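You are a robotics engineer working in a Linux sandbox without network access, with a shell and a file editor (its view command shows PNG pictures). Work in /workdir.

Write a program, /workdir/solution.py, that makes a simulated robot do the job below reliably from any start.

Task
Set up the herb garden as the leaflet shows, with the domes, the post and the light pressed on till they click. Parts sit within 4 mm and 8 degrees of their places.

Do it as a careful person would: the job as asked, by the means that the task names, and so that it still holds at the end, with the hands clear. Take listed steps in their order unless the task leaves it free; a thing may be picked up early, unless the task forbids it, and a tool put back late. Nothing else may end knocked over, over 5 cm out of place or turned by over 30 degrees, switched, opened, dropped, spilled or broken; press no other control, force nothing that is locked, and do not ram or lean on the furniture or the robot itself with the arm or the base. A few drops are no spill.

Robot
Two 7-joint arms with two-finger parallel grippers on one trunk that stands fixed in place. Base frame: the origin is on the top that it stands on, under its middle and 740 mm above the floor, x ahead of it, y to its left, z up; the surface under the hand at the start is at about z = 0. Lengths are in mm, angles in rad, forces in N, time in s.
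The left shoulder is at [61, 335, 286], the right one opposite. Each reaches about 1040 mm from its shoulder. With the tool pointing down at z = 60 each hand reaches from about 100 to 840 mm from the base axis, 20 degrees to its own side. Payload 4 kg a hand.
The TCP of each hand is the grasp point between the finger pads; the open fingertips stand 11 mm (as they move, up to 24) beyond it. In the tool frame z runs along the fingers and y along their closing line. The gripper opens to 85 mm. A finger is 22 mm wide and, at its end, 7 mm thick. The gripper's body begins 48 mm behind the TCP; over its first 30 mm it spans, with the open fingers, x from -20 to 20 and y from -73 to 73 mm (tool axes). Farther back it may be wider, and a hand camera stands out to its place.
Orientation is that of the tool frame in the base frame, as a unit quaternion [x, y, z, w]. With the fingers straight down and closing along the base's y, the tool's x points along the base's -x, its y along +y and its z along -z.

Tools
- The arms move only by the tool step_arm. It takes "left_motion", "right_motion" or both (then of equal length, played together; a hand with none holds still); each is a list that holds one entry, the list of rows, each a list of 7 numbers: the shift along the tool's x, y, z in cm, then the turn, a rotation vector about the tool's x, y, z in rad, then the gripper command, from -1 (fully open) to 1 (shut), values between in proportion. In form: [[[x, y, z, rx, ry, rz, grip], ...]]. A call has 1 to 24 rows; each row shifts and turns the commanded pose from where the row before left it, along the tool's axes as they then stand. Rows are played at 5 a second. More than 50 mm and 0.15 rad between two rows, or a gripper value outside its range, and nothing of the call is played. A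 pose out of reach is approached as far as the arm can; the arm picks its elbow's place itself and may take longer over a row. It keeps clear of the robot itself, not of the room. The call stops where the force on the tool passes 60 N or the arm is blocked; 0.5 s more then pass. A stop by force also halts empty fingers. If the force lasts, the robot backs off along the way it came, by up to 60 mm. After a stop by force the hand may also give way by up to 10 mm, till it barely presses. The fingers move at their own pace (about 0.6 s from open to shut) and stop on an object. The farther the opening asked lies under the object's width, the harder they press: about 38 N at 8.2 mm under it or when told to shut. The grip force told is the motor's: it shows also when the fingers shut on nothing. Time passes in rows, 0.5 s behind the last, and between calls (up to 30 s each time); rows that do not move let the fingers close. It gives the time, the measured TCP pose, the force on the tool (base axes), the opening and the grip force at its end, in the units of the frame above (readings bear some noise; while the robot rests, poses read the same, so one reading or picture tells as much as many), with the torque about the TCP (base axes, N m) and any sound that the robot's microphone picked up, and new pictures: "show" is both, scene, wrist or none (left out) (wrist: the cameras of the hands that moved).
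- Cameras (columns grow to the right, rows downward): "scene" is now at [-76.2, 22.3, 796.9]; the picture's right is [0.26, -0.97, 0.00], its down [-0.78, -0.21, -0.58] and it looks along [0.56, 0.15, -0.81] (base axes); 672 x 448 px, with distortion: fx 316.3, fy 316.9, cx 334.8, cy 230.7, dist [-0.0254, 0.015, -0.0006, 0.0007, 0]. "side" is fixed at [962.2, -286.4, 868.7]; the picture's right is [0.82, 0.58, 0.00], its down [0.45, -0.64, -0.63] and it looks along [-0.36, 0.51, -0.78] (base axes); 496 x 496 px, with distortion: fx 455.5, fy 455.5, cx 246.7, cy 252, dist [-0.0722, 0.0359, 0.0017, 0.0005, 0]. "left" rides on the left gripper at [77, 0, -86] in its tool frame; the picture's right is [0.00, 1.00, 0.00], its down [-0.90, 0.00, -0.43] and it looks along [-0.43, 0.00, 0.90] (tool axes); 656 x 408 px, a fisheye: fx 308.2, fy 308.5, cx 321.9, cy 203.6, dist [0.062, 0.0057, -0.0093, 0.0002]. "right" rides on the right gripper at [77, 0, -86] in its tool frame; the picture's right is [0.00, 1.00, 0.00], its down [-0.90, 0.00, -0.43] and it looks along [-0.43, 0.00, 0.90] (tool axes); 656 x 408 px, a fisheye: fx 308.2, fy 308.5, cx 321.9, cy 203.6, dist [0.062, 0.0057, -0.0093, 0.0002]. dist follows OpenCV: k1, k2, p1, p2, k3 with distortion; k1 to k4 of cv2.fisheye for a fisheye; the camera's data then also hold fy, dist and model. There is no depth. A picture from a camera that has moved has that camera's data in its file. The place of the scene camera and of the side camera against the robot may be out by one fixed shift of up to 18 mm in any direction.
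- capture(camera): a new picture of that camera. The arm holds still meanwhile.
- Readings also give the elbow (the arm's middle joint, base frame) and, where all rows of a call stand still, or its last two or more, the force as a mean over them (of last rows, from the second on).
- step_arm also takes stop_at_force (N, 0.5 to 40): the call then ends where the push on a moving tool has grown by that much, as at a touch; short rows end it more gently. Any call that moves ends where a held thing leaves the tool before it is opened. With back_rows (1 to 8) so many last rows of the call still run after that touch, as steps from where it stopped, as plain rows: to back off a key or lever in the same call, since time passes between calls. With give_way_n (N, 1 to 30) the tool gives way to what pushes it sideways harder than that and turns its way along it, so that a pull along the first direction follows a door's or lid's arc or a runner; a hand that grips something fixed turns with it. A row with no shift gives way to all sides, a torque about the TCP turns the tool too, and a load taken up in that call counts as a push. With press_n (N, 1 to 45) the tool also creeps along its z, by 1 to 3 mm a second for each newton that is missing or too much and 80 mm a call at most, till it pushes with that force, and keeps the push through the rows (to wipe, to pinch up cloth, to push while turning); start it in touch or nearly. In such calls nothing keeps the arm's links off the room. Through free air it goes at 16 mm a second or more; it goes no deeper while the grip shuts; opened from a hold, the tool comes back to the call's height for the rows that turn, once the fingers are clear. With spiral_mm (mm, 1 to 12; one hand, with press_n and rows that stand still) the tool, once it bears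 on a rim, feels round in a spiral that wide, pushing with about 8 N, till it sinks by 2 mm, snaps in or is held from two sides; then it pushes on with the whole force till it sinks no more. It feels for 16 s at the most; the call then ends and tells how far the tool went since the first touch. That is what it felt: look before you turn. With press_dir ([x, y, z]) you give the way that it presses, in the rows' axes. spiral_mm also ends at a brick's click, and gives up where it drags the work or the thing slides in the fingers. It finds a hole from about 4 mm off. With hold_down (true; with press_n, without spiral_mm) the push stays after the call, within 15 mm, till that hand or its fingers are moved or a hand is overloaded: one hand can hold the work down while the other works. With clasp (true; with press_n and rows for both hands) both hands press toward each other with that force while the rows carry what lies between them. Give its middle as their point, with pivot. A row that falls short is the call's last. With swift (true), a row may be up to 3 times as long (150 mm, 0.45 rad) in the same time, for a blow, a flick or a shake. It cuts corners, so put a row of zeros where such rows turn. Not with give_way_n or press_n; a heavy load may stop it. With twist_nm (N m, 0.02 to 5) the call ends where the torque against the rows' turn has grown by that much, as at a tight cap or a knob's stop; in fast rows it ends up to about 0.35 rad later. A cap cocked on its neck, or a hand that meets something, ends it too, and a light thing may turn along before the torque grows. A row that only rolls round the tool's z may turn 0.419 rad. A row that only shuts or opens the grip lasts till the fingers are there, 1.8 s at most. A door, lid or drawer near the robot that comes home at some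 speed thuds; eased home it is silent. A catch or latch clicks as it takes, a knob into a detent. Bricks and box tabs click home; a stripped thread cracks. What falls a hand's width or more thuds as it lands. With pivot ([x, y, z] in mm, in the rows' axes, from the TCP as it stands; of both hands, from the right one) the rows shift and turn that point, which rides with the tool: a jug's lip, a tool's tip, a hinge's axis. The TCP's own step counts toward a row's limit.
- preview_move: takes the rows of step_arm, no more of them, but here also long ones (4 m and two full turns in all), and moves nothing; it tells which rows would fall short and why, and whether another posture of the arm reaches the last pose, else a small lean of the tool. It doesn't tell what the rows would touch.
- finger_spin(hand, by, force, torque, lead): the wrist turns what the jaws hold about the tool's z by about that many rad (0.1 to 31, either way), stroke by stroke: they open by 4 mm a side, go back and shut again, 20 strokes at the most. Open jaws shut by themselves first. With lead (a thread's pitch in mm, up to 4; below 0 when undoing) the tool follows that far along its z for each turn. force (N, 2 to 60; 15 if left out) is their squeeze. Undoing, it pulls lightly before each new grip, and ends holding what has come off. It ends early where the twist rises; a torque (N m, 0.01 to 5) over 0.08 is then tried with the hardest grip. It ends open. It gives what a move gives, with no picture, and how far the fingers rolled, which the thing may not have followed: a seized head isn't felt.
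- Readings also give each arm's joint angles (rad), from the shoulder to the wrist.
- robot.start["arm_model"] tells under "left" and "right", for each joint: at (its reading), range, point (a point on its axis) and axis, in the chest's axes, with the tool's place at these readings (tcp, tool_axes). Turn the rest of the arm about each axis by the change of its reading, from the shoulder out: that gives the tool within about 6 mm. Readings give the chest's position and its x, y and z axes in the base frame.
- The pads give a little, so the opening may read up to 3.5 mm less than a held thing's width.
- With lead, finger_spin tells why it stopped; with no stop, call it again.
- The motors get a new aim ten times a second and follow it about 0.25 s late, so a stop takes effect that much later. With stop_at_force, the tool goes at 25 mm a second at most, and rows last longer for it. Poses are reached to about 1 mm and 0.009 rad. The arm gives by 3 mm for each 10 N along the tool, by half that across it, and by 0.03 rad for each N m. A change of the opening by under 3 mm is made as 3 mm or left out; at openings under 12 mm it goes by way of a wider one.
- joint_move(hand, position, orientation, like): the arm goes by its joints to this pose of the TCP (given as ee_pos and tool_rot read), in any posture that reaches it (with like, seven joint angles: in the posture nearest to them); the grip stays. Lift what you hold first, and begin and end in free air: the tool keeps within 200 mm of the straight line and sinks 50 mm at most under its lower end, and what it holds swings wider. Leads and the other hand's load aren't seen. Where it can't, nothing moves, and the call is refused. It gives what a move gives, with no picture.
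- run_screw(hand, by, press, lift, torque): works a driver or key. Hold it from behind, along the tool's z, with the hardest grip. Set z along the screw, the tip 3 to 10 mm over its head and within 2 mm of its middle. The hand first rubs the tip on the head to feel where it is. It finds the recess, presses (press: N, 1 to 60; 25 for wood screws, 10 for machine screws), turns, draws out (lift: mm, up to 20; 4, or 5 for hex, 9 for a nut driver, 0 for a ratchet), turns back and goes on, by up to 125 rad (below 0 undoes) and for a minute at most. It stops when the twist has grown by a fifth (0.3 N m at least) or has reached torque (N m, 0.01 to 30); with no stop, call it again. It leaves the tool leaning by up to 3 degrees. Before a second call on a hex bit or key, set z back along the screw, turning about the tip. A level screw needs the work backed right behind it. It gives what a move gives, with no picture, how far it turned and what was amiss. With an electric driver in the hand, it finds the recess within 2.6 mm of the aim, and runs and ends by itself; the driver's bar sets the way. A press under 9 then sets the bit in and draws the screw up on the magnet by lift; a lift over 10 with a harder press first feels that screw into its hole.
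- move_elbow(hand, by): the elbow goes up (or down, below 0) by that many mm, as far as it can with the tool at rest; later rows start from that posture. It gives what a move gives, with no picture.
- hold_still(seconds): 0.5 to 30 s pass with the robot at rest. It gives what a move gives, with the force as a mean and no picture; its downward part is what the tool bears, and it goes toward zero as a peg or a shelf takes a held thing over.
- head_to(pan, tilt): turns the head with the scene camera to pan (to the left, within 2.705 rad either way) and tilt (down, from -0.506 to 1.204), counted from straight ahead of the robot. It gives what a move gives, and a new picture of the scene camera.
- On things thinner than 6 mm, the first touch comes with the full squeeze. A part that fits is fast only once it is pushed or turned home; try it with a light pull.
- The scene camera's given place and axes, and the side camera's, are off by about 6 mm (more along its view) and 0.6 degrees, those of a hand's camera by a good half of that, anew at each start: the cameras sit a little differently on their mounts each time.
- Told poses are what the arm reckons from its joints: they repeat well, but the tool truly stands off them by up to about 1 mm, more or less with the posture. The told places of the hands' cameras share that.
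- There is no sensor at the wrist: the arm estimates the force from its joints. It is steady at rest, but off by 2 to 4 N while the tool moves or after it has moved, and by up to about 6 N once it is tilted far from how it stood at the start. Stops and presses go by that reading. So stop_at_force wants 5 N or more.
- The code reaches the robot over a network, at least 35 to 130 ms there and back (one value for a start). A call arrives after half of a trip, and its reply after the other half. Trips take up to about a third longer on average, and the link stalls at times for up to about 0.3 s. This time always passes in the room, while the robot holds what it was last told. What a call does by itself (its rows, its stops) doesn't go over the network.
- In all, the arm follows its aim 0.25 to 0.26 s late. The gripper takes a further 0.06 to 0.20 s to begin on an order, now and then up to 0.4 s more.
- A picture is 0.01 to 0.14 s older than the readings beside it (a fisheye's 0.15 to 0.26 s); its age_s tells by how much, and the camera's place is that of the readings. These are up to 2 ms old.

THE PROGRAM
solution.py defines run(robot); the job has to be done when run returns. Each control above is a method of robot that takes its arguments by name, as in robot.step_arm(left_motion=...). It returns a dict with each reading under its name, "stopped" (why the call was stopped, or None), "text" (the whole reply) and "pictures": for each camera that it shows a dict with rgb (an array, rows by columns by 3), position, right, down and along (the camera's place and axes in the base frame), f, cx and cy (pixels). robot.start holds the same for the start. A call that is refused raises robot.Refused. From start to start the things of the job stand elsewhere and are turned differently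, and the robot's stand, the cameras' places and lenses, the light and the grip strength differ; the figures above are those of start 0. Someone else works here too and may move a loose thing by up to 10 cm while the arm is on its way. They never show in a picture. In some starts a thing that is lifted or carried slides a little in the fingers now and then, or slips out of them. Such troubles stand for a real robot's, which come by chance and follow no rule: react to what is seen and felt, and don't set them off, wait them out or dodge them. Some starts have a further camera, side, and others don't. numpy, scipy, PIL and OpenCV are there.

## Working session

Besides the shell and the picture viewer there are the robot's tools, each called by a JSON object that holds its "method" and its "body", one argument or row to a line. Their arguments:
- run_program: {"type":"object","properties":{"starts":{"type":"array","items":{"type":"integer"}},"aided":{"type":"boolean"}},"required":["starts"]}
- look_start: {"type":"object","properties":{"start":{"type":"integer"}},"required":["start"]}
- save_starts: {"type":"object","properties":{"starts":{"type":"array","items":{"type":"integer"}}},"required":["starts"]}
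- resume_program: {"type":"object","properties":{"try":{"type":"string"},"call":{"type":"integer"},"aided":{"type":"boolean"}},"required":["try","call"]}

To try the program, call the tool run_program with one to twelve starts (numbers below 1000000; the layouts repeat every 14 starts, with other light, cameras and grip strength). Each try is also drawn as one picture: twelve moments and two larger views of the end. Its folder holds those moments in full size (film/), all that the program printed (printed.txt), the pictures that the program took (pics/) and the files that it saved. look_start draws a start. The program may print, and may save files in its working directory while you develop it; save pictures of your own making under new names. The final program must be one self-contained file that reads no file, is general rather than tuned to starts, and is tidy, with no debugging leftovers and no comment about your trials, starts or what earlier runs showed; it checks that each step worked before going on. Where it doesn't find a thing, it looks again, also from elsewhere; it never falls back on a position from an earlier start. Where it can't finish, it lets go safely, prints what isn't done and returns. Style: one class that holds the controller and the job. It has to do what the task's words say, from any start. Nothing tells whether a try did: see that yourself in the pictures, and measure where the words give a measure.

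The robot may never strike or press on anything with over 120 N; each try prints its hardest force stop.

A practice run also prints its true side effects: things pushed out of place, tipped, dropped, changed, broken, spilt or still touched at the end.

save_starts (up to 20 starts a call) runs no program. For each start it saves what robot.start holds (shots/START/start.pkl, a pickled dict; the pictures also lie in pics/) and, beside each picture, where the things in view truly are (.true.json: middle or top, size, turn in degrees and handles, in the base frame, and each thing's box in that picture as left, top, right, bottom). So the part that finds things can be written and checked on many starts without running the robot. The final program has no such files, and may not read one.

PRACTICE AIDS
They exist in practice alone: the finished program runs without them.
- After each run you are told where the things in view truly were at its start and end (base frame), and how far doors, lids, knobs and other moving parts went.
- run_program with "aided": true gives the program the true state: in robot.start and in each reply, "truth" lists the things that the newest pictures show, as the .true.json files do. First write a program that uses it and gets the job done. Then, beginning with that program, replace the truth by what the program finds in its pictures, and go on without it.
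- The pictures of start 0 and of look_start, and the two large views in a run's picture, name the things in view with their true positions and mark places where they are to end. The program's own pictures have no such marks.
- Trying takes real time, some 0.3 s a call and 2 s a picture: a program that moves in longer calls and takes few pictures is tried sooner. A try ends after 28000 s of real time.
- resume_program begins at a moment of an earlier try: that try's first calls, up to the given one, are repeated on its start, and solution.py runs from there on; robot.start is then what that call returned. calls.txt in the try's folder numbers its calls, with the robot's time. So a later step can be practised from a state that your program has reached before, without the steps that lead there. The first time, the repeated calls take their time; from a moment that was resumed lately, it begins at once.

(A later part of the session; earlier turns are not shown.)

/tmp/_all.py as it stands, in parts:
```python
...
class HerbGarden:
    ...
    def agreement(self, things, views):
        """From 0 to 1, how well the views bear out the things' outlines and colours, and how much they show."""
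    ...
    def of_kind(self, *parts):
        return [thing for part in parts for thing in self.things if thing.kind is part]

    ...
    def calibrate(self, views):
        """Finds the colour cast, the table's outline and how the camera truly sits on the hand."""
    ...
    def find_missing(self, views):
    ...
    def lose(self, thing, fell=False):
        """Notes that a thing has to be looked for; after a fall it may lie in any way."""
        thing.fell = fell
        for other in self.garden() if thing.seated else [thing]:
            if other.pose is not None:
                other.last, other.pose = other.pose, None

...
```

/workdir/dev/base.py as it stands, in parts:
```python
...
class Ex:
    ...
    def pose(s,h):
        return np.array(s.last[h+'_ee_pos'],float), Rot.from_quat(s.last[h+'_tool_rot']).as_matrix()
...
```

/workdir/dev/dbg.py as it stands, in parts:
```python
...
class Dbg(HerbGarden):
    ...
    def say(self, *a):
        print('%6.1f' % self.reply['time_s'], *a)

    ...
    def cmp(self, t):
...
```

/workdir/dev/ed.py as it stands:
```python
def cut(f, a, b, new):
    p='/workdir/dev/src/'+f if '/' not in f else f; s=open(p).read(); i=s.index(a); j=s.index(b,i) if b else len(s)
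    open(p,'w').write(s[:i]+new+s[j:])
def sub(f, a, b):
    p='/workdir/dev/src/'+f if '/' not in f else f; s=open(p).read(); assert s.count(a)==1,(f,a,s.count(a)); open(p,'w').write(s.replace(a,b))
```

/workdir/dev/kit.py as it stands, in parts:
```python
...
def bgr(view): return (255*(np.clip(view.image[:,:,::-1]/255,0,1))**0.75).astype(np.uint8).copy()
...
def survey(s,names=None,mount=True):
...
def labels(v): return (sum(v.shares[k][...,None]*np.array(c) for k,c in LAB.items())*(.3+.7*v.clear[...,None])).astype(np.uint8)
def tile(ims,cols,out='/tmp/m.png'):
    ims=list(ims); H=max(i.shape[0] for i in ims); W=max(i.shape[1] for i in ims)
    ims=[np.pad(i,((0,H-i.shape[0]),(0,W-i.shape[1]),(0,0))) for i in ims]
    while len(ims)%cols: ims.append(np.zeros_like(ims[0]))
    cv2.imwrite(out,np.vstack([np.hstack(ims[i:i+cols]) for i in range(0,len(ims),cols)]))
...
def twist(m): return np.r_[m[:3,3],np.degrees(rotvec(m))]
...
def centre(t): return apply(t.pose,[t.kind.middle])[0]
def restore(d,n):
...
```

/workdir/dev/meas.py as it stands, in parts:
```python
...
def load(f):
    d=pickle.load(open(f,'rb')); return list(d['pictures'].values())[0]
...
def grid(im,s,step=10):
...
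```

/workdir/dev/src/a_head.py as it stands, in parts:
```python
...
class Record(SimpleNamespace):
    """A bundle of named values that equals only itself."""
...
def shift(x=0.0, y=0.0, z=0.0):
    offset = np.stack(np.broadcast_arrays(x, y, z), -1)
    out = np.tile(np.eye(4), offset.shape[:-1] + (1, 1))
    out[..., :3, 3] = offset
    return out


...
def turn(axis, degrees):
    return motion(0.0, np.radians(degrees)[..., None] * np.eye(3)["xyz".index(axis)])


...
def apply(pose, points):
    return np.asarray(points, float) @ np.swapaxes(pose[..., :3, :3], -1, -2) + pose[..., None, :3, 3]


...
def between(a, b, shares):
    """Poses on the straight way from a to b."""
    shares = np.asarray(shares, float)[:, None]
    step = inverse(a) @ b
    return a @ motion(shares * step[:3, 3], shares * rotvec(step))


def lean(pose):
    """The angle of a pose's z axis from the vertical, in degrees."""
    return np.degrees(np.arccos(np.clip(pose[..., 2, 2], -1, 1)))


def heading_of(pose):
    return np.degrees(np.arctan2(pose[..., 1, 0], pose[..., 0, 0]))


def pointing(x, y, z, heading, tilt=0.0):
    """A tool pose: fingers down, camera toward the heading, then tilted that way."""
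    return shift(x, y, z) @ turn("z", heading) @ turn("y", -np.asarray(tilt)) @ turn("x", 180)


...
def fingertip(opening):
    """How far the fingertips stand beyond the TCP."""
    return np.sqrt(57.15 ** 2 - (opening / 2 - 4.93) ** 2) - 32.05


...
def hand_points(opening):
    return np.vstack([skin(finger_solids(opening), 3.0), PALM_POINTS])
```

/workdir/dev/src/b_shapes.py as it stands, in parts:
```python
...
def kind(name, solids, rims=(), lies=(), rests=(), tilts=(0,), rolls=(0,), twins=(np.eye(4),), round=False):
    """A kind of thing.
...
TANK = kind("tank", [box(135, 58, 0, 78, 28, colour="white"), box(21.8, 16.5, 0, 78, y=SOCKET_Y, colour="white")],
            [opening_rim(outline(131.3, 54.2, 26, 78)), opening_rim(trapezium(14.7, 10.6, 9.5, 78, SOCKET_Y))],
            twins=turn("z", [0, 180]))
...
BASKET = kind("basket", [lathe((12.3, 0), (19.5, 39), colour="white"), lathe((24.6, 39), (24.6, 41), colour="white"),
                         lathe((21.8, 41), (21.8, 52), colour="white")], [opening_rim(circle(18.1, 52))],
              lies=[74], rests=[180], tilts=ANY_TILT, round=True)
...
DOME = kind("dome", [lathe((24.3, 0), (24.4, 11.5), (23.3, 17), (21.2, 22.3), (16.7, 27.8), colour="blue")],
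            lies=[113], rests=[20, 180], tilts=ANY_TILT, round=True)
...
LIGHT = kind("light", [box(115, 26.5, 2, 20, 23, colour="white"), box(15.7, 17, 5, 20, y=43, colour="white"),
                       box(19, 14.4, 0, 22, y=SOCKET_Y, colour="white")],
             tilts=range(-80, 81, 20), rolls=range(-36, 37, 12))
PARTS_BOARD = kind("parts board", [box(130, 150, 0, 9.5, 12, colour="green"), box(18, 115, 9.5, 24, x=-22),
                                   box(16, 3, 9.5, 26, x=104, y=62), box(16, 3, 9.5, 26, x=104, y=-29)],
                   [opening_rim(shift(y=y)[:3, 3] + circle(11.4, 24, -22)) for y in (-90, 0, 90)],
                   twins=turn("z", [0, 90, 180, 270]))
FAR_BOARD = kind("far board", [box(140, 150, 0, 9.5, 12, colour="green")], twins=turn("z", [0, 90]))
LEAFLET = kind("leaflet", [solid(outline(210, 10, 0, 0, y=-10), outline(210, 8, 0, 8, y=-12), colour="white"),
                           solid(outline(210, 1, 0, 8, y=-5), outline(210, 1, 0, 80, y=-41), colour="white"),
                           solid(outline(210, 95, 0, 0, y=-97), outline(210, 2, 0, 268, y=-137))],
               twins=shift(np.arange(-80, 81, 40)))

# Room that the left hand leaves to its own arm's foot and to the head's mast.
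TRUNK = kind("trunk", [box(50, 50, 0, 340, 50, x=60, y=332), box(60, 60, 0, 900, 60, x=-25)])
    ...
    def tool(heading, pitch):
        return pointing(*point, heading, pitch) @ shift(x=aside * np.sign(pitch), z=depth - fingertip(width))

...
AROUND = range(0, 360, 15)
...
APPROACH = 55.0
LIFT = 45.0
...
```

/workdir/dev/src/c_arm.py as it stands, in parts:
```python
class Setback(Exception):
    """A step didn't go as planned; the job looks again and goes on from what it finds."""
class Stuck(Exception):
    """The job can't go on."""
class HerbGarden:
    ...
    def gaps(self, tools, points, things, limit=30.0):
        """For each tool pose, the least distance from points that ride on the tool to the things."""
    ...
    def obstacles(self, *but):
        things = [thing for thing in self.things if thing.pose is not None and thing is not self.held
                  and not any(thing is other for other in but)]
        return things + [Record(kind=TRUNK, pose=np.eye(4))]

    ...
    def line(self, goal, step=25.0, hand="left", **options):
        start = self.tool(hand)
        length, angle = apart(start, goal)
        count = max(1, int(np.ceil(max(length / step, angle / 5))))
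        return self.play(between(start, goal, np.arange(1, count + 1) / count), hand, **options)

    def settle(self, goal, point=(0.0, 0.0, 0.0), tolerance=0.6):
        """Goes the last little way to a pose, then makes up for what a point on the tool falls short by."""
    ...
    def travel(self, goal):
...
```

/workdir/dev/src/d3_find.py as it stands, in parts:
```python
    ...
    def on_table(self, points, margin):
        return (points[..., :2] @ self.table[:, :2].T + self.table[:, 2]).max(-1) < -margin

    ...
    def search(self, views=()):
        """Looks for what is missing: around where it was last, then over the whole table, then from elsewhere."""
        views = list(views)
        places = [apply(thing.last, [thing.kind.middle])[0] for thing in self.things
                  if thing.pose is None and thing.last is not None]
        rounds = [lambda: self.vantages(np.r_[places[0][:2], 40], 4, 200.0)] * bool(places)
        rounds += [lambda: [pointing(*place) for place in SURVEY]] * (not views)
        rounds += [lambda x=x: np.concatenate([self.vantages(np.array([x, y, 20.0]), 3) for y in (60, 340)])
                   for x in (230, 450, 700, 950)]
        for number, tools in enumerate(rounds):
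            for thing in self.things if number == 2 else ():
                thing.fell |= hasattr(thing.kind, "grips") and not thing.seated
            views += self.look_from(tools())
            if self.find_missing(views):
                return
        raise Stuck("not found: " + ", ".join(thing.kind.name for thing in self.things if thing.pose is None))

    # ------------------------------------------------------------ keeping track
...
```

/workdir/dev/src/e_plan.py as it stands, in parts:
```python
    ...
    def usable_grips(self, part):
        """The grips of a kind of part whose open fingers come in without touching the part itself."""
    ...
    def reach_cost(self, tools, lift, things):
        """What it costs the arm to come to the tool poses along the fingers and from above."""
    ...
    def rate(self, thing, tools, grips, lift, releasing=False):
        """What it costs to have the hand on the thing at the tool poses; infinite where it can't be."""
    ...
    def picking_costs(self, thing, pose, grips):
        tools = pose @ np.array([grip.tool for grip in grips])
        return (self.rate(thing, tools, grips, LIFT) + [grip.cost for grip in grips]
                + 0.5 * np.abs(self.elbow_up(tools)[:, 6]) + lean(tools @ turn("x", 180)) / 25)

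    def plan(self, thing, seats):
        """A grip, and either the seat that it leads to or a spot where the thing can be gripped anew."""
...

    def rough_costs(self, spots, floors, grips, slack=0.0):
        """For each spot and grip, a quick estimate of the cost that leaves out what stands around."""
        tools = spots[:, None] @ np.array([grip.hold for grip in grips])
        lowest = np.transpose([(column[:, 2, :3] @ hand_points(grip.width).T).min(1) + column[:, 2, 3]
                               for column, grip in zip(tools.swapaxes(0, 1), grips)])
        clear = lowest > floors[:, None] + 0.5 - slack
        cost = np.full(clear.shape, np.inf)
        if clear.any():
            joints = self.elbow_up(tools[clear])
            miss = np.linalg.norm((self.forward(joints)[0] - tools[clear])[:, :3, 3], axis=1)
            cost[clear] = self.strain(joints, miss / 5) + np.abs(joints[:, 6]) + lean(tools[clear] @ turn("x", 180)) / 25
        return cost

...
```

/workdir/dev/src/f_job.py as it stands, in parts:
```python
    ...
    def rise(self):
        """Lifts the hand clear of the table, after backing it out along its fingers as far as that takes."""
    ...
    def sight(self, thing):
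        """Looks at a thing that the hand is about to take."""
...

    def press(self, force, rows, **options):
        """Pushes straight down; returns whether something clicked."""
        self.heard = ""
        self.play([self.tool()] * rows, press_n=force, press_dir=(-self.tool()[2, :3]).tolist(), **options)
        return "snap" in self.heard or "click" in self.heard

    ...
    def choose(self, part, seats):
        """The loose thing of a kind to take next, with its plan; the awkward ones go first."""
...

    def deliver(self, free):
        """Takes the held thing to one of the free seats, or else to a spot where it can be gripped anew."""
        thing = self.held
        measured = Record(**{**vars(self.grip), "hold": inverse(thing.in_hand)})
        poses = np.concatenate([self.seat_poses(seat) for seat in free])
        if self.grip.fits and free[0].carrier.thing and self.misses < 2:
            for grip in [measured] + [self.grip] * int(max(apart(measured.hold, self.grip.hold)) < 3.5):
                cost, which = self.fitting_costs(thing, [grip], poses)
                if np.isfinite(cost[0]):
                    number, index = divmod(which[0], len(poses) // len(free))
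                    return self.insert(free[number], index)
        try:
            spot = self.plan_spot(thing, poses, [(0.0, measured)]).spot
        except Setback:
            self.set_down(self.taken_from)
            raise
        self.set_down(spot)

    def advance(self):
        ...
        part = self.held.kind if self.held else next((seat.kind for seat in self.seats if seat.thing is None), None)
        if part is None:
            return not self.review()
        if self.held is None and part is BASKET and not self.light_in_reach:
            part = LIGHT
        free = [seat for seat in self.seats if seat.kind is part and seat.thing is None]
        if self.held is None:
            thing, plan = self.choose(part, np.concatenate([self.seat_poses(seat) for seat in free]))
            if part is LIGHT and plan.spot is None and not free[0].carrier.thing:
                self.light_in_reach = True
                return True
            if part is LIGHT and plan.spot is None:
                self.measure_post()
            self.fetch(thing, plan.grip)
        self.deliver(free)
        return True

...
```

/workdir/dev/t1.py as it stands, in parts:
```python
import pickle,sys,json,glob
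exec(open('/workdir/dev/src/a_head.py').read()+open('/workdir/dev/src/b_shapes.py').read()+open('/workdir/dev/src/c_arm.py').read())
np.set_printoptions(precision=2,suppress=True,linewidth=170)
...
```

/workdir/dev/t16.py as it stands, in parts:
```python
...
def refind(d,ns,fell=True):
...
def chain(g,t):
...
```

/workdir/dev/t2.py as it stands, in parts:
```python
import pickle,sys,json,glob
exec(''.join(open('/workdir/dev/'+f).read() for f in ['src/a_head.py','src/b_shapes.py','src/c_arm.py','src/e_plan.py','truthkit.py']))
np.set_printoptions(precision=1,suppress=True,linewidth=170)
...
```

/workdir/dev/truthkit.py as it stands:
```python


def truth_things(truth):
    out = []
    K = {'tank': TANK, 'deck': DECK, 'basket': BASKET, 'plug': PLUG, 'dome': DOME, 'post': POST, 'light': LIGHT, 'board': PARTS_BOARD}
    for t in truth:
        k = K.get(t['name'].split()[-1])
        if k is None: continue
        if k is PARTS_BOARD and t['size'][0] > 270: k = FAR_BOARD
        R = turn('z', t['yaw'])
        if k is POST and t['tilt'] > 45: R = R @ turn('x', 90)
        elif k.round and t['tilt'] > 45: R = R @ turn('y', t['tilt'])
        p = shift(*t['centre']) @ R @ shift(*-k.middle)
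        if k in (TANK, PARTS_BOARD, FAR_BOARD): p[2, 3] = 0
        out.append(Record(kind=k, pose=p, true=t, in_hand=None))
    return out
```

```bash
cd /workdir; cat dev/dbg.py; cat dev/mk.sh; cat dev/ed.py; cat dev/lg.sh; cat dev/t12.py dev/t14.py; cat /tmp/a7.py
```

```text
import pickle, time, traceback
np.set_printoptions(precision=1, suppress=True, linewidth=220)


class Dbg(HerbGarden):
    n = 0
    truth = []
    off = np.zeros(3)

    def say(self, *a):
        print('%6.1f' % self.reply['time_s'], *a)

    def state(self):
        return dict(things=[dict(name=t.kind.name, pose=t.pose, last=t.last, in_hand=t.in_hand, seated=t.seated, clicked=t.clicked, fell=t.fell) for t in self.things],
                    held=self.things.index(self.held) if self.held else None, mount=self.mount, gain=self.gain, table=self.table, reply={k: v for k, v in self.reply.items() if k != 'pictures'},
                    seats=[self.things.index(s.thing) if s.thing else None for s in self.seats], grip=self.grip and vars(self.grip), opening=self.opening, bias=np.mean(self.biases, 0))

    def look(self):
        self.reply = self.robot.hold_still(seconds=0.5)
        if self.held:
            self.held.pose = self.tool() @ self.held.in_hand
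        r = self.robot.capture(camera='left')
        self.truth = r.get('truth', []); self.note_bias(r['pictures']['left'])
        pickle.dump(dict(pictures=r['pictures'], truth=self.truth, tool=self.tool(), w=self.width(), state=self.state()), open('v%03d.pkl' % self.n, 'wb'))
        v = self.make_view(r['pictures']['left'], self.tool(), self.width()); v.n = self.n; self.n += 1
        return v

    def cmp(self, t):
        if t.pose is None: return 'lost'
        c = apply(t.pose, [t.kind.middle])[0]
        s = '%s at %s tilt %.1f yaw %.1f' % (t.kind.name, c, lean(t.pose), heading_of(t.pose))
        m = [u for u in self.truth if u['name'].split()[-1] == t.kind.name.split()[-1]]
        if m:
            u = min(m, key=lambda u: np.linalg.norm(c - u['centre']))
            s += ' | err %s true tilt %d yaw %d' % (c - u['centre'] - self.off, u['tilt'], u['yaw'])
        return s

    def survey(self):
        t0 = time.time(); super().survey(); self.say('survey %.0fs' % (time.time() - t0), 'mount', self.mount[:3, 3], np.degrees(rotvec(self.mount)))
        self.truth = self.robot.start.get('truth', [])
        m = [u for u in self.truth if 'tank' in u['name']]
        if m: self.off = apply(self.tank.pose, [TANK.middle])[0] - m[0]['centre']
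        for t in self.things: self.say('  ', self.cmp(t))

    def find_missing(self, views):
        miss = [t for t in self.things if t.pose is None]; r = super().find_missing(views)
        self.say('find_missing', len(views), 'views up to v%d' % views[-1].n, r, [self.cmp(t) for t in miss] if len(miss) < 15 else [t.kind.name for t in miss if t.pose is None]); return r

    def follow(self, things, views, *a):
        thing = things[0]; b = thing.pose; a0 = self.agreement(things, views); r = super().follow(things, views, *a); d = apart(b, thing.pose)
        if r is False or not thing.seated or len(views) > 1 or self.target: self.say('  follow v%d' % views[-1].n, r, 'agree %.2f->%.2f/%.0f moved %s %.1f' % (a0[0], *self.agreement(things, views), (thing.pose - b)[:3, 3], d[1]), self.cmp(thing) if not thing.seated or len(views) > 1 else 'garden')
        return r

    def fit_in_hand(self, view):
        b = self.held.in_hand; r = super().fit_in_hand(view); m = self.held.in_hand @ inverse(b)
        self.say('  in hand v%d agree %.2f/%.0f w %.1f' % (view.n, r, self.agreement([self.held], [view])[1], self.width()), m[:3, 3], np.degrees(rotvec(m)), self.cmp(self.held)); return r

    def fetch(self, thing, grip):
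        T = thing.pose @ grip.tool
        self.say('FETCH', self.cmp(thing), 'grip at', grip.hold[:3, 3], 'lean %.0f head %.0f' % (180 - lean(T), heading_of(T)), 'w', grip.width); super().fetch(thing, grip)

    def set_down(self, spot):
        self.say('SETDOWN', spot[:3, 3], '%.0f' % heading_of(spot)); super().set_down(spot)

    def insert(self, seat, index):
        T = self.seat_poses(seat)[index] @ inverse(self.held.in_hand)
        self.say('INSERT', seat.kind.name, self.seats.index(seat), 'lean %.0f head %.0f' % (180 - lean(T), heading_of(T))); self.target = (seat, index)
        try: super().insert(seat, index)
        finally: self.target = None
    target = None

    def play(self, poses, hand='left', **o):
        r = super().play(poses, hand, **o)
        if 'press_n' in o or r or self.held and 'stop_at_force' in o:
            e = ''
            if self.target and self.held:
                tip = [[0, SOCKET_Y * (self.held.kind is LIGHT), 0]]; P = self.seat_poses(self.target[0])[self.target[1]]
                e = 'off %s' % (apply(self.tool() @ self.held.in_hand, tip) - apply(P, tip))[0]
            self.say('    ', {k: v for k, v in o.items() if k != 'press_dir'}, e or self.tool()[:3, 3], 'F', self.force(), 'w', self.width(), self.heard, (r or '')[:90], ' '.join(l for l in self.reply['text'].splitlines() if 'spiral' in l or 'felt' in l)[:250])
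        return r

    def press_from_above(self, thing):
        self.say('PRESS', self.cmp(thing)); super().press_from_above(thing); self.say('   clicked', thing.clicked)

    def measure_post(self):
        p = self.of_kind(POST)[0]; b = apply(p.pose, [POST.button])[0]; super().measure_post(); self.say('post top', b, '->', apply(p.pose, [POST.button])[0], self.cmp(p))

    def choose(self, part, seats):
        t0 = time.time(); pickle.dump(self.state(), open('plan%03d.pkl' % self.n, 'wb')); r = super().choose(part, seats); self.say('choose %.1fs cost %.1f' % (time.time() - t0, r[1].cost), 'spot' if r[1].spot is not None else ''); return r

    def review(self):
        r = super().review(); self.say('review', r); return r

    def measure_garden(self):
        v = super().measure_garden(); self.say('garden', ' '.join('%s %.2f/%.0f' % (t.kind.name, *self.agreement([t], v)) for t in self.garden())); return v

    fails = 0
    def recover(self):
        self.fails += 1
        if isinstance(__import__('sys').exc_info()[1], ValueError): traceback.print_exc(file=__import__('sys').stdout)
        if self.fails > MAXFAIL: raise Stuck('debug limit')
        super().recover()


MAXFAIL = 5


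def run(robot):
    import sys
    pickle.dump({k: v for k, v in robot.start.items() if k != 'pictures'}, open('start.pkl', 'wb'))
    out = sys.stdout; sys.stdout = log = open('log.txt', 'w'); t0 = time.time()
    try: g = Dbg(robot); g.run()
    except Exception: traceback.print_exc(file=log)
    finally: sys.stdout = out; log.close()
    L = open('log.txt').read().splitlines()
    print('\n'.join([l[:110] for l in L[:-1] if l.startswith(('Setback', 'Stopping'))][:8] + L[-1:]), '| sim %.0f real %.0f' % (g.reply['time_s'], time.time() - t0))
#!/bin/bash
cd /workdir; if [ "$1" = final ]; then cat dev/src/*.py > solution.py; else cat dev/src/*.py dev/dbg.py $@ > solution.py; fi; python -c "import solution"
def cut(f, a, b, new):
    p='/workdir/dev/src/'+f if '/' not in f else f; s=open(p).read(); i=s.index(a); j=s.index(b,i) if b else len(s)
    open(p,'w').write(s[:i]+new+s[j:])
def sub(f, a, b):
    p='/workdir/dev/src/'+f if '/' not in f else f; s=open(p).read(); assert s.count(a)==1,(f,a,s.count(a)); open(p,'w').write(s.replace(a,b))
#!/bin/bash
# lg.sh run pattern [before] [after] [max]
grep -v "follow.*True.*garden" /workdir/runs/$1*/log.txt | grep -v " choose " | sed 's/stopped in row \([0-9]*\) (left hand): the force on the tool changed.*/touch/' | grep -B${3:-6} -A${4:-3} -m${5:-1} -E "$2" | cut -c1-${W:-200}
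exec(open('/workdir/dev/kit.py').read())
for s in map(int,sys.argv[1:]):
    g=survey(s,[f's{i}' for i in range(13) if i!=1],mount=False); t0=time.time(); g.look_from=lambda tools:g.views; g.survey(); print(s,'%.1fs'%(time.time()-t0),twist(g.mount))
    off=centre(g.tank)-[t for t in g.truth if t.kind is TANK][0].true['centre']
    for t in g.things:
        u=min((u for u in g.truth if u.kind is t.kind),key=lambda u:np.linalg.norm(centre(t)-u.true['centre'])); a=g.agreement([t],g.views)[0]
        dy=0 if t.kind.round else (yaw(t.pose)-u.true['yaw']+180)%360-180
        if t.kind in (DECK,FAR_BOARD): dy=(dy+90)%180-90
        if a<.66 or t.kind is DOME and u.true["tilt"] or abs(dy)>1 or np.linalg.norm(centre(t)-u.true['centre']-off)>2 or abs(lean(t.pose)-u.true['tilt'])>2 or t.kind is POST and t.pose[2,1]<.9: print('   %-12s'%t.kind.name,centre(t)-u.true['centre']-off,'tilt %.1f/%d'%(lean(t.pose),u.true['tilt']),'dyaw %.1f agree %.2f'%(dy,a),t.pose[2,:3])
exec(open('/workdir/dev/kit.py').read())
np.set_printoptions(precision=0)
def stage(g):
    L=g.of_kind(LIGHT)[0]; print('  light',twist(L.pose))
    for k in range(4):
        t0=time.time()
        try: p=g.plan(L,g.seat_poses(g.seats[-1]))
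        except Setback as e: print('   FAIL',e); return
        T=L.pose@p.grip.tool; s='   %.0fs cost %.0f grip %s lean %.0f head %.0f'%(time.time()-t0,p.cost,p.grip.hold[:2,3],180-lean(T),heading_of(T))
        if p.spot is None: print(s); break
        print(s,'->',twist(p.spot)[[0,1,2,5]]); L.pose=p.spot
    # with everything fitted
    for seat in g.seats[:-1]:
        if seat.thing is None:
            t=next(t for t in g.of_kind(seat.kind) if not t.seated); t.pose=g.seat_poses(seat)[0]; seat.thing=t; t.seated=True
    try: p=g.plan(L,g.seat_poses(g.seats[-1])); print('   finally cost %.0f'%p.cost, p.spot is None)
    except Setback as e: print('   FAIL late',e)
for a in sys.argv[1:]:
    if a.isdigit():
        g=survey(int(a)); 
        tr=list(g.truth)
        for t in g.things:
            u=next((u for u in tr if u.kind is t.kind),None)
            if u: t.pose=u.pose; tr.remove(u)
            else: print('missing',t.kind.name)
        g.table=restore_plan('runs/024_start4',21).table
        d=g.of_kind(DECK)[0]; d.pose=g.seat_poses(g.seats[0])[0]; d.seated=True; g.seats[0].thing=d
    else:
        d=glob.glob('runs/'+a)[0]; g=next(g for f in sorted(glob.glob(d+'/plan*')) for g in [restore_plan(d,int(f[-7:-4]))] if g.seats[0].thing)
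    print(a); stage(g)
exec(open('/workdir/dev/kit.py').read())
np.set_printoptions(precision=0)
# replay every plan of the runs that needed a spot
for d in sorted(glob.glob('runs/02[34]_*')):
    for f in sorted(glob.glob(d+'/plan*')):
        g=restore_plan(d,int(f[-7:-4]))
        part=next((s.kind for s in g.seats if s.thing is None),None)
        if part in (None,DECK,LIGHT) or any(t.pose is None for t in g.things): continue
        if part is not POST and not any(lean(t.pose)>45 for t in g.of_kind(part)): continue
        free=[s for s in g.seats if s.kind is part and s.thing is None]; t0=time.time()
        try: t,p=g.choose(part,np.concatenate([g.seat_poses(s) for s in free]))
        except Setback as e: print(f,'FAIL',e); continue
        T=t.pose@p.grip.tool
        print(f[5:],part.name,'%.0fs cost %.0f tilt %.0f'%(time.time()-t0,p.cost,lean(t.pose)),p.grip.hold[:3,3],'lean %.0f'%(180-lean(T)),'' if p.spot is None else twist(p.spot)[[0,1,2,5]])
```

```bash
cd /workdir; cat > /tmp/b1.py <<'E'
exec(open('/workdir/dev/t16.py').read().split("if __name__")[0])
g,V,miss=refind('runs/025_start4',[77,78,79,80])
t=miss[0]
pickle.dump([u.pose for u in g.things],open('/tmp/poses.pkl','wb'))
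print(t.pose, g.tank.pose)
grips=g.usable_grips(DOME); print(len(grips),len(DOME.grips))
tools=t.pose@np.array([gr.tool for gr in grips])
things=g.obstacles(t)
rc=g.reach_cost(tools,LIFT,things[:-1])
print('reach',np.isfinite(rc).sum())
for i in np.flatnonzero(np.isfinite(rc)):
    gr=grips[i]; T=tools[i]
    pts=hand_points(gr.wide)
    h=(T[2,:3]@pts.T).min()+T[2,3]
    gs=[(g.gaps(T[None],pts,[u])[0],u.kind.name) for u in things]
    print('pitch %.0f lean %.0f head %.0f floor %.1f'%(180-lean(gr.hold),180-lean(T),heading_of(T),h),'%.1f %s'%min(gs)) if 180-lean(T)<45 else None
E
python /tmp/b1.py
```

```text
True 38s
dome [517.3  69.1  21.8] err [2.3 1.1 0.8] tilt 114 true 114 0.77/71
[[  0.2  -0.4  -0.9 529.6]
 [ -1.   -0.1  -0.2  72.1]
 [  0.    0.9  -0.4  27.5]
 [  0.    0.    0.    1. ]] [[  0.2  -1.    0.  593.3]
 [  1.    0.2   0.  216. ]
 [ -0.    0.    1.    0. ]
 [  0.    0.    0.    1. ]]
720 720
reach 66
pitch 70 lean 44 head 14 floor 13.1 -4.1 tank
pitch 70 lean 44 head -166 floor 13.1 -4.1 tank
pitch 120 lean 27 head 29 floor 2.0 -3.6 tank
pitch 75 lean 42 head 9 floor 4.8 -3.5 tank
pitch 90 lean 28 head 14 floor 6.7 -4.4 tank
pitch 105 lean 17 head 18 floor 9.2 -4.5 tank
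pitch 120 lean 14 head 22 floor 10.2 -9.8 tank
pitch 135 lean 24 head 25 floor 7.6 -16.8 tank
pitch 75 lean 39 head 14 floor 14.2 -7.9 tank
pitch 90 lean 24 head 14 floor 16.2 -8.8 tank
pitch 105 lean 9 head 14 floor 18.7 -9.8 tank
pitch 120 lean 6 head 14 floor 19.4 -14.7 tank
pitch 135 lean 21 head 14 floor 16.8 -22.2 tank
pitch 150 lean 36 head 14 floor 14.6 -32.0 tank
pitch 75 lean 42 head 19 floor 4.8 -12.1 tank
pitch 90 lean 28 head 14 floor 6.7 -12.6 tank
pitch 105 lean 17 head 10 floor 9.2 -14.8 tank
pitch 120 lean 14 head 7 floor 10.2 -24.1 tank
pitch 135 lean 24 head 3 floor 7.6 -32.9 tank
pitch 150 lean 37 head -2 floor 5.4 -38.4 tank
pitch 90 lean 38 head 14 floor -1.9 -13.2 tank
pitch 105 lean 30 head 6 floor 0.3 -18.6 tank
pitch 120 lean 27 head -0 floor 2.0 -29.4 tank
pitch 135 lean 32 head -7 floor -0.4 -37.1 tank
pitch 150 lean 41 head -15 floor -2.5 -36.9 tank
pitch 105 lean 43 head 3 floor -7.4 -22.4 tank
pitch 120 lean 40 head -7 floor -5.3 -33.3 tank
pitch 135 lean 42 head -16 floor -6.6 -38.0 tank
pitch 120 lean 27 head -151 floor 2.0 -3.6 tank
pitch 75 lean 42 head -171 floor 4.8 -3.5 tank
pitch 90 lean 28 head -166 floor 6.7 -4.4 tank
pitch 105 lean 17 head -162 floor 9.2 -4.5 tank
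pitch 120 lean 14 head -158 floor 10.2 -9.8 tank
pitch 135 lean 24 head -155 floor 7.6 -16.8 tank
pitch 75 lean 39 head -166 floor 14.2 -7.9 tank
pitch 90 lean 24 head -166 floor 16.2 -8.8 tank
pitch 105 lean 9 head -166 floor 18.7 -9.8 tank
pitch 120 lean 6 head -166 floor 19.4 -14.7 tank
pitch 135 lean 21 head -166 floor 16.8 -22.2 tank
pitch 150 lean 36 head -166 floor 14.6 -32.0 tank
pitch 105 lean 17 head -170 floor 9.2 -14.8 tank
pitch 90 lean 38 head -166 floor -1.9 -13.2 tank
pitch 105 lean 30 head -174 floor 0.3 -18.6 tank
pitch 120 lean 27 head 180 floor 2.0 -29.4 tank
pitch 105 lean 43 head -177 floor -7.4 -22.4 tank
pitch 120 lean 40 head 173 floor -5.3 -33.3 tank
pitch 135 lean 42 head 164 floor -6.6 -38.0 tank
```

```bash
cd /workdir; cp -r dev/src dev/src_v3; cat > /tmp/e1.py <<'E'
exec(open('/workdir/dev/ed.py').read())
sub('e_plan.py','''    def rough_costs(self''','''    def plan_nudge(self, thing):
        """Where the shut fingers start and end a push that leaves a thing in the open."""
        others, grips = self.obstacles(thing), self.usable_grips(thing.kind)
        body = apply(thing.pose, thing.kind.skin)
        middle = apply(thing.pose, [thing.kind.middle])[0]
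        heading, tilt = (grid.ravel() for grid in np.meshgrid(AROUND, [0, 15, 30, 45]))
        fingers, options = [Record(width=0.0, wide=0.0)] * len(tilt), []
        for way, length in product(turn("z", AROUND)[:, :3, 0], (25, 50, 90)):
            track = shift(*np.outer(way, np.linspace(10, length, 6)) + [[0], [0], [3]]) @ thing.pose
            room = self.gaps(track, thing.kind.skin, others, 60.0)
            if room.min() > 0 and self.on_table(middle + length * way, 50):
                options.append((length / 8 - room[-1] + 10 * self.chance.random(), way, length))
        for _, way, length in sorted(options, key=lambda option: option[0]):
            behind = middle + way * (((body - middle) @ way).min() - 19)
            starts = pointing(*behind[:2], body[:, 2].min() + 4 + tilt / 6, heading, tilt) @ shift(z=-fingertip(0.0))
            ends = shift(*(length + 10) * way) @ starts
            cost = self.rate(None, starts, fingers, LIFT) + self.rate(thing, ends, fingers, LIFT) + tilt / 5
            if np.isfinite(cost).any() and np.isfinite(
                    self.picking_costs(thing, shift(*length * way) @ thing.pose, grips)).any():
                return starts[cost.argmin()], ends[cost.argmin()]
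        raise Setback("no grip reaches the " + thing.kind.name)

    def rough_costs(self''')
sub('d3_find.py','''        raise Stuck("not found: " + ", ".join(thing.kind.name for thing in self.things if thing.pose is None))
''','''        self.things = [thing for thing in self.things if thing.pose is not None or thing.kind not in SCENERY]
        missing = [thing.kind.name for thing in self.things if thing.pose is None]
        if missing:
            raise Stuck("not found: " + ", ".join(missing))
''')
sub('b_shapes.py','''# Room that the left hand leaves''','''SCENERY = (PARTS_BOARD, FAR_BOARD, LEAFLET)

# Room that the left hand leaves''')
E
python /tmp/e1.py; cat > /tmp/b2.py <<'E'
exec(open('/workdir/dev/t16.py').read().split("if __name__")[0])
g,_,r=restore('runs/025_start4',80)
t=[u for u in g.things if u.pose is None][0]
for u,p in zip(g.things,pickle.load(open('/tmp/poses.pkl','rb'))): u.pose=p
t0=time.time(); a,b=g.plan_nudge(t); print(time.time()-t0,a[:3,3],b[:3,3],180-lean(a),heading_of(a))
t.pose=shift(*((b-a)[:3,3]*.8))@t.pose
chain(g,t)
E
python /tmp/b2.py
```

```text
1.0666656494140625 [560.6  51.   29.5] [502.7  66.5  29.5] 15.0 89.99999999999999
   0s cost 23 pitch 70 lean 44 head -166
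```

```bash
cd /workdir; cat > /tmp/e1.py <<'E'
exec(open('/workdir/dev/ed.py').read())
sub('f_job.py','''    def press(self, force''','''    def nudge(self, thing):
        """Pushes a thing that can't be taken where it lies into the open."""
        try:
            start, end = self.plan_nudge(thing)
            self.opening = 0.0
            self.travel(start @ shift(z=-APPROACH))
            self.sight(thing)
            self.settle(start, tolerance=2.0)
            self.line(end, 5.0, stop_at_force=8)
            self.line(between(self.tool(), start, [0.15])[0])
            self.rise()
        finally:
            self.lose(thing, fell=True)

    def press(self, force''')
cut('f_job.py','    def choose(self','    def deliver(','''    def choose(self, part, seats):
        """The loose thing of a kind to take next, with its plan if there is any; the awkward ones go first."""
        loose, plans = [thing for thing in self.of_kind(part) if not thing.seated], []
        for thing in sorted(loose, key=lambda thing: -lean(thing.pose)):
            try:
                plans.append((thing, self.plan(thing, seats)))
            except Setback:
                continue
            if plans[-1][1].spot is None:
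                return plans[-1]
        return plans[0] if plans else (loose[0], None)

''')
sub('f_job.py','''            if part is LIGHT and plan.spot is None and not free[0].carrier.thing:
                self.light_in_reach = True
                return True
''','''            if not free[0].carrier.thing and (plan is None or plan.spot is None):
                self.light_in_reach = True
                return True
            if plan is None:
                self.nudge(thing)
                return True
''')
sub('/workdir/dev/dbg.py',"""self.say('choose %.1fs cost %.1f' % (time.time() - t0, r[1].cost), 'spot' if r[1].spot is not None else ''); return r""",
"""self.say('choose %.1fs cost %.1f' % (time.time() - t0, r[1].cost if r[1] else -1), 'spot' if r[1] and r[1].spot is not None else ''); return r

    def nudge(self, thing):
        self.say('NUDGE', self.cmp(thing)); super().nudge(thing)""")
E
python /tmp/e1.py; sed -i 's/        except Setback as e: print(f,.FAIL.,e); continue/        except Setback as e: print(f,"FAIL",e); continue\n        if p is None: print(f,"NONE"); continue/' /tmp/a7.py; cp /tmp/a7.py dev/t17.py; (timeout 550 python dev/t14.py 024_start4 023_start13 28 29 30 31 > /tmp/o1.txt 2>&1 &) ; timeout 550 python dev/t17.py; cat /tmp/o1.txt
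```

```text
023_start0/plan044.pkl plug 0s cost 17 tilt 82 [ 5. 17. 52.] lean 15 
023_start0/plan084.pkl post 5s cost 18 tilt 90 [  0.  14. 190.] lean 20 [282. -62.   0. 116.]
023_start2/plan095.pkl post 4s cost 16 tilt 90 [  0.  14. 190.] lean 20 [673. 117.   0.  47.]
023_start2/plan101.pkl post 0s cost 2 tilt 0 [ -0.  -0. 199.] lean 0 
023_start3/plan021.pkl basket 1s cost 11 tilt 76 [-3. 11. 53.] lean 15 
023_start3/plan026.pkl basket 1s cost 11 tilt 76 [-3. 11. 53.] lean 15 
023_start8/plan057.pkl plug 0s cost 12 tilt 83 [-5. 17. 52.] lean 15 
023_start8/plan101.pkl post 3s cost 16 tilt 90 [  0.  14. 190.] lean 20 [673. 117.   0.  47.]
023_start8/plan107.pkl post 0s cost 1 tilt 0 [  0.   0. 199.] lean 0 
024_start4/plan021.pkl basket 0s cost 10 tilt 75 [ 6. 10. 53.] lean 29 
024_start5/plan072.pkl post 3s cost 17 tilt 90 [  0.  14. 190.] lean 20 [710. 222.  10.  51.]
024_start5/plan078.pkl post 0s cost 3 tilt 0 [  2.  -0. 199.] lean 10 
024_start6/plan027.pkl basket 0s cost 9 tilt 75 [ 6. 10. 53.] lean 29 
024_start6/plan032.pkl basket 0s cost 9 tilt 75 [ 6. 10. 53.] lean 29 
024_start6/plan042.pkl basket 0s cost 18 tilt 75 [-3. 11. 55.] lean 21 
024_start6/plan091.pkl post 3s cost 17 tilt 90 [  0.  14. 190.] lean 20 [673. 284.   0.  16.]
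024_start6/plan097.pkl post 3s cost 17 tilt 90 [  0.  14. 190.] lean 20 [673. 284.   0.  16.]
024_start6/plan103.pkl post 0s cost 1 tilt 0 [  0.   0. 199.] lean 0 
024_start7/plan077.pkl post 3s cost 15 tilt 90 [  0.  14. 190.] lean 20 [513.  83.   0. -15.]
024_start7/plan083.pkl post 0s cost 1 tilt 0 [ -0.  -0. 199.] lean 0 
024_start4
  light [952. 168.  10.   0.  -0. -92.]
   7s cost 44 grip [-0. 56.] lean 50 head -2 -> [817. 237.  10. -65.]
   0s cost 25 grip [ 0. 66.] lean 20 head -155
   finally cost 25 True
Traceback (most recent call last):
  File "/workdir/dev/t14.py", line 29, in <module>
    d=glob.glob('runs/'+a)[0]; g=next(g for f in sorted(glob.glob(d+'/plan*')) for g in [restore_plan(d,int(f[-7:-4]))] if g.seats[0].thing)
      ~~~~~~~~~~~~~~~~~~~~^^^
IndexError: list index out of range
```

```bash
cd /workdir; ls runs | tail -32 | tr '\n' ' '; (timeout 570 python dev/t14.py 025_start13 28 29 30 31 32 33 34 35 39 40 41 > /tmp/o1.txt 2>&1 &) ; timeout 570 python dev/t12.py 28 29 30 31 32 33 34 35 39 40 41; cat /tmp/o1.txt
```

```text
015_start30 015_start31 015_start32 015_start33 015_start34 015_start35 015_start39 015_start40 015_start41 016_start8 017_start8 018_start8 019_start8 020_start1 020_start8 021_start1 022_start1 022_start8 023_start0 023_start2 023_start3 023_start8 024_start4 024_start5 024_start6 024_start7 025_start10 025_start11 025_start12 025_start13 025_start4 025_start9 28 53.9s [ 3.44 -1.6  -3.13 -0.16 -0.07 -0.01]Traceback (most recent call last):
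  File "/workdir/dev/t12.py", line 6, in <module>
    u=min((u for u in g.truth if u.kind is t.kind),key=lambda u:np.linalg.norm(centre(t)-u.true['centre'])); a=g.agreement([t],g.views)[0]
ValueError: min() iterable argument is empty
```

```bash
cd /workdir; sed -i 's/    for t in g.things:$/    for t in g.things[:15]:/' dev/t12.py; timeout 570 python dev/t12.py 29 30 31 32 33 34 35 39; cat /tmp/o1.txt
```

```text
29 43.8s [-0.29 -0.38  3.18  0.14  0.3  -0.01]
   dome         [ 0.23 -0.84 -0.43] tilt 21.0/20 dyaw 0.0 agree 0.80 [-0.    0.36  0.93]
025_start13
  light [979. 200.  10.  -0.   0. -89.]
   8s cost 64 grip [-0. 54.] lean 56 head 1 -> [853. 180.  10. -44.]
   7s cost 12 grip [-51.   0.] lean 25 head -44 -> [862. 144.  10.  32.]
   0s cost 3 grip [ 0. 81.] lean 20 head -58
   finally cost 3 True
missing leaflet
28
  light [960. 167.  10.   0.   0.   4.]
   7s cost 13 grip [-79.   0.] lean 25 head 4 -> [760. 118.  10.   9.]
   0s cost 1 grip [-0. 74.] lean 0 head 99
   finally cost 1 True
missing leaflet
29
  light [998. 171.  10.   0.   0.  82.]
   0s cost 4 grip [ 0. 85.] lean 30 head -8
   finally cost 4 True
missing leaflet
30
  light [1027.  177.   10.    0.    0.  100.]
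   6s cost 15 grip [ 0. 89.] lean 40 head 10 -> [885. 229.  10. 107.]
   0s cost 2 grip [ 0. 78.] lean 10 head 17
   finally cost 2 True
missing leaflet
31
  light [1033.  131.    9.    0.    0.    7.]
   6s cost 16 grip [-58.   0.] lean 50 head 7 -> [594.  10.   0.  -2.]
   0s cost 1 grip [ 0. 74.] lean 0 head -92
   finally cost 1 True
missing leaflet
32
  light [952. 168.  10.  -0.  -0. -92.]
   6s cost 22 grip [-0. 56.] lean 50 head -2 -> [636. -17.   0. 169.]
   0s cost 1 grip [ 0. 74.] lean 0 head 79
   finally cost 1 True
missing leaflet
33
  light [854. 187.  10.  -0.  -0. -94.]
   0s cost 4 grip [-0. 62.] lean 30 head -4
   finally cost 4 True
missing leaflet
34
  light [960. 135.  10.   0.   0. -74.]
   8s cost 25 grip [-0. 54.] lean 56 head 4 -> [ 791.  210.   10. -104.]
   0s cost 3 grip [-0. 66.] lean 20 head -14
   finally cost 3 True
missing leaflet
35
  light [1035.  225.   12.    0.    0.  132.]
   4s cost 22 grip [87. -0.] lean 56 head -36 -> [851. 161.  10. 107.]
   0s cost 2 grip [ 0. 78.] lean 10 head 17
   finally cost 2 True
missing leaflet
39
  light [1004.  154.    8.    0.    0.  -28.]
   6s cost 13 grip [-55.   0.] lean 40 head -28 -> [815. 155.  10.  50.]
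   0s cost 0 grip [ 0. 74.] lean 0 head -40
   finally cost 0 True
missing leaflet
40
  light [1018.  240.   10.   -0.   -0. -168.]
   6s cost 17 grip [55. -0.] lean 40 head 12 -> [584.  25.   0. 175.]
   0s cost 1 grip [-0. 74.] lean 0 head -95
   finally cost 1 True
missing leaflet
41
  light [977. 200.  10.   0.   0. -89.]
   5s cost 27 grip [-0. 54.] lean 56 head 1 -> [424. -39.   0. -24.]
   0s cost 1 grip [ 0. 74.] lean 0 head -114
   finally cost 1 TrueTraceback (most recent call last):
  File "/workdir/dev/t12.py", line 3, in <module>
    g=survey(s,[f's{i}' for i in range(13) if i!=1],mount=False); t0=time.time(); g.look_from=lambda tools:g.views; g.survey(); print(s,'%.1fs'%(time.time()-t0),twist(g.mount))
                                                                                                                    ~~~~~~~~^^
  File "/tmp/_all.py", line 1141, in survey
    self.search(views)
    ~~~~~~~~~~~^^^^^^^
  File "/tmp/_all.py", line 1165, in search
    raise Stuck("not found: " + ", ".join(missing))
Stuck: not found: basket
```

```bash
cd /workdir; cat > /tmp/b3.py <<'E'
exec(open('/workdir/dev/kit.py').read())
s=30
g=survey(s,[f's{i}' for i in range(13) if i!=1],mount=False)
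g.calibrate(g.views); print(g.find_missing(g.views))
off=centre(g.tank)-[t for t in g.truth if t.kind is TANK][0].true['centre']; print(off)
for t in g.things: print(t.kind.name, None if t.pose is None else (centre(t),'%.0f'%lean(t.pose),'%.2f/%.0f'%g.agreement([t],g.views)))
for u in g.truth:
    if u.kind is BASKET:
        print('true',u.true['centre'],u.true['tilt'],'%.2f/%.0f'%g.agreement([u],g.views))
pickle.dump((g.mount,[t.pose for t in g.things]),open('/tmp/poses.pkl','wb'))
E
python /tmp/b3.py
```

```text
False
[-0.94 -0.34  0.  ]
tank (array([595.06, 243.66,  39.  ]), '0', '0.71/1295')
parts board (array([274.43, 201.82,  12.98]), '0', '0.79/712')
far board (array([894.47, 209.35,   4.74]), '0', '0.81/495')
deck (array([822.29, 212.26,  21.48]), '0', '0.71/730')
post (array([170.29, 200.47,  23.12]), '90', '0.81/355')
light (array([996.45, 172.39,  21.  ]), '0', '0.82/377')
basket (array([188.95, 347.24,  36.  ]), '0', '0.65/221')
plug (array([235.61, 266.75,  38.  ]), '0', '0.85/130')
dome (array([226.57, 198.3 ,  13.9 ]), '0', '0.35/100')
basket (array([237.58, 125.7 ,  34.82]), '8', '0.66/256')
plug (array([296.52, 200.94,  38.  ]), '0', '0.87/120')
dome (array([269.86, 349.35,  13.9 ]), '0', '0.45/90')
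basket None
plug (array([296.37, 290.63,  38.  ]), '0', '0.89/121')
dome (array([418.58, 115.94,   7.88]), '172', '0.76/176')
leaflet (array([ 539.44, -104.  ,  134.01]), '0', '0.77/339')
true [190.0, 348.0, 36.0] 0 0.60/196
true [240.0, 127.0, 36.0] 0 0.71/248
true [348.0, 121.0, 36.0] 0 0.73/334
```

```bash
cd /workdir; diff dev/src_v2/d3_find.py dev/src/d3_find.py | head -150; cat > /tmp/b4.py <<'E'
exec(open('/workdir/dev/kit.py').read())
s=30
g=survey(s,[f's{i}' for i in range(13) if i!=1],mount=False)
g.calibrate(g.views)
for u in g.truth:
    if u.kind in (BASKET,DOME):
        print('true',u.kind.name,u.true['centre'],u.true['tilt'],'%.2f/%.0f'%g.agreement([u],g.views))
print(twist(g.mount))
tile([bgr(g.views[i]) for i in (1,2,10,11)]+[labels(g.views[i]) for i in (1,11)],2)
E
python /tmp/b4.py
```

```text
18a19,21
>         for thing in self.obstacles():
>             for body in thing.kind.solids if hasattr(thing.kind, "grips") else ():
>                 total[distance(body, apply(inverse(thing.pose), cells), 1.0) < 0] = 0
22c25
<     def guesses(part, hulls, floors):
---
>     def guesses(part, hulls, rests, floors):
31c34
<         for rest in part.rests:
---
>         for rest in rests:
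33c36
<             headings = np.arange(0, 360, 360 if part.round and abs(rest[2, 2]) > 0.99 else 10)
---
>             headings = np.arange(0, 360, 360 if part.round and abs(rest[2, 2]) > 0.99 else min(10, 900 // part.radius))
44c47
<     def find(self, part, views, hulls, floors=(0, BOARD_TOP), within=(-np.inf, np.inf)):
---
>     def find(self, part, views, hulls, floors=(0,), within=(-np.inf, np.inf)):
48,65c51,73
<         tried, found = [], []
<         for score, pose, rest in self.guesses(part, hulls, floors) if missing else []:
<             middle = apply(pose, [part.middle])[0]
<             if (any(np.linalg.norm(middle - at) < min(0.7 * part.radius, 60) and way is rest and axis @ pose[:3, 2] > 0.88
<                     for at, way, axis in tried) or not within[0] < middle[0] < within[1]
<                     or not self.on_table(middle, 0) or self.overlaps(part, pose, others)):
<                 continue
<             tried.append((middle, rest, pose[:3, 2]))
<             for twin in part.twins:
<                 guess = Record(kind=part, pose=pose @ turn("z", twin), score=score, twin=twin)
<                 self.fit([guess], views, [LOOSE if hasattr(part, "grips") else FLAT], (10, 6, 3, 2))
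<                 guess.agreement, shown = self.agreement([guess], views)
<                 if guess.agreement > 0.52 and shown > 20:
<                     found.append(guess)
<             if len(tried) >= (8 + 10 * len(missing) if part.round else 3):
<                 break
<         for guess in sorted(found, key=lambda guess: -guess.agreement - 0.1 * guess.score):
<             if missing and not self.overlaps(part, guess.pose, others):
---
>         searches = [(part.rests, floors, 0.0)] * bool(missing)
>         searches += [(part.tumbles, range(0, 101, 10), 0.04)] * any(thing.fell for thing in missing)
>         found = []
>         for rests, heights, doubt in searches:
>             tried = []
>             for score, pose, rest in self.guesses(part, hulls, rests, heights):
>                 middle, reach = apply(pose, [part.middle])[0], min(0.7 * part.radius, 60)
>                 if (any(np.linalg.norm(middle - at) < reach and way is rest and axis @ pose[:3, 2] > 0.88
>                         for at, way, axis in tried) or not within[0] < middle[0] < within[1]
>                         or not self.on_table(middle, 0) or self.overlaps(part, pose, others)):
>                     continue
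>                 tried.append((middle, rest, pose[:3, 2]))
>                 for twin in part.twins:
>                     guess = Record(kind=part, pose=pose @ twin)
>                     self.fit([guess], views, [LOOSE if hasattr(part, "grips") else FLAT],
>                              (25, 16) * (part is LEAFLET) + (10, 6, 3, 2))
>                     agreement, shown = self.agreement([guess], views)
>                     if agreement - doubt > 0.52 and shown > 20:
>                         found.append((agreement - doubt + 0.1 * score, guess.pose))
>                 if len(tried) >= (8 + 10 * len(missing) if part.round else 3) + 15 * bool(doubt):
>                     break
>         for _, pose in sorted(found, key=lambda option: -option[0]):
>             if missing and not self.overlaps(part, pose, others):
67c75
<                 others[-1].pose = guess.pose
---
>                 others[-1].pose = pose
132c140
<                  [pose for _, pose, _ in self.guesses(part, hulls, (0,))[:40]
---
>                  [pose for _, pose, _ in self.guesses(part, hulls, part.rests, (0,))[:40]
140a149
>         self.find_in_place(self.garden(), views)
144a154,155
>             for thing in self.things:
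>                 self.find_in_place([thing], views)
146c157,158
<             on_garden = (DECK_TOP,) if self.seats[0].thing else (DECK_TOP - 6,)
---
>             self.find(LEAFLET, views, hulls)
>             on_garden = DECK_TOP if self.seats[0].thing else DECK_TOP - 6
148,149c160
<                 self.find(part, views, hulls)
<                 self.find(part, views, hulls, on_garden)
---
>                 self.find(part, views, hulls, (0, BOARD_TOP, on_garden))
153a165,177
>     def find_in_place(self, things, views):
>         """Looks whether missing things, as one body, are still about where they were last seen."""
>         first = things[0]
>         if first.pose is None and first.last is not None and not first.fell:
>             for thing in things:
>                 thing.pose = thing.last
>             loose = not first.seated and hasattr(first.kind, "grips")
>             if not self.follow(things, views, LOOSE if loose else FLAT, 0.6):
>                 for thing in things:
>                     thing.pose = None
>             elif loose:
>                 self.level(first, views)
> 
158c182
<             return self.find(TANK, views, self.hulls(views), (0,))
---
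>             return self.find(TANK, views, self.hulls(views))
203c227,229
<         for tools in rounds:
---
>         for number, tools in enumerate(rounds):
>             for thing in self.things if number == 2 else ():
>                 thing.fell |= hasattr(thing.kind, "grips") and not thing.seated
207c233,236
<         raise Stuck("not found: " + ", ".join(thing.kind.name for thing in self.things if thing.pose is None))
---
>         self.things = [thing for thing in self.things if thing.pose is not None or thing.kind not in SCENERY]
>         missing = [thing.kind.name for thing in self.things if thing.pose is None]
>         if missing:
>             raise Stuck("not found: " + ", ".join(missing))
214c243,245
<     def lose(self, thing):
---
>     def lose(self, thing, fell=False):
>         """Notes that a thing has to be looked for; after a fall it may lie in any way."""
>         thing.fell = fell
222c253
<         if self.agreement(things, views)[1] < 5 * len(things) ** 0.8:
---
>         if self.agreement(things, views)[1] < 5 * len(things) ** 0.8 + 15 * (self.tank in things):
267c298
<         rolls = [0] + both_ways(7, 14) * (thing.kind is POST and not self.grip.fits)
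---
>         rolls = [0] + both_ways(7, 14) * (thing.kind is POST and self.grip.width > 20)
271c302
<                 ((6, 0.6, 6, 3, 12, 3), (14, 10, 7, 4, 2.5, 1.5), 0.04))):
---
>                 ((6, 0.6, 6, 3, 12, 3), (14, 10, 7, 4, 2.5, 1.5), 0.1 if thing.kind.round else 0.06))):
true basket [190.0, 348.0, 36.0] 0 0.61/222
true basket [240.0, 127.0, 36.0] 0 0.70/275
true basket [348.0, 121.0, 36.0] 0 0.73/334
true dome [271.0, 348.0, 25.0] 0 0.61/145
true dome [229.0, 202.0, 25.0] 0 0.73/177
true dome [421.0, 118.0, 21.0] 16 0.56/202
[ 3.88  0.77  3.61 -0.34  0.2  -0.08]
```

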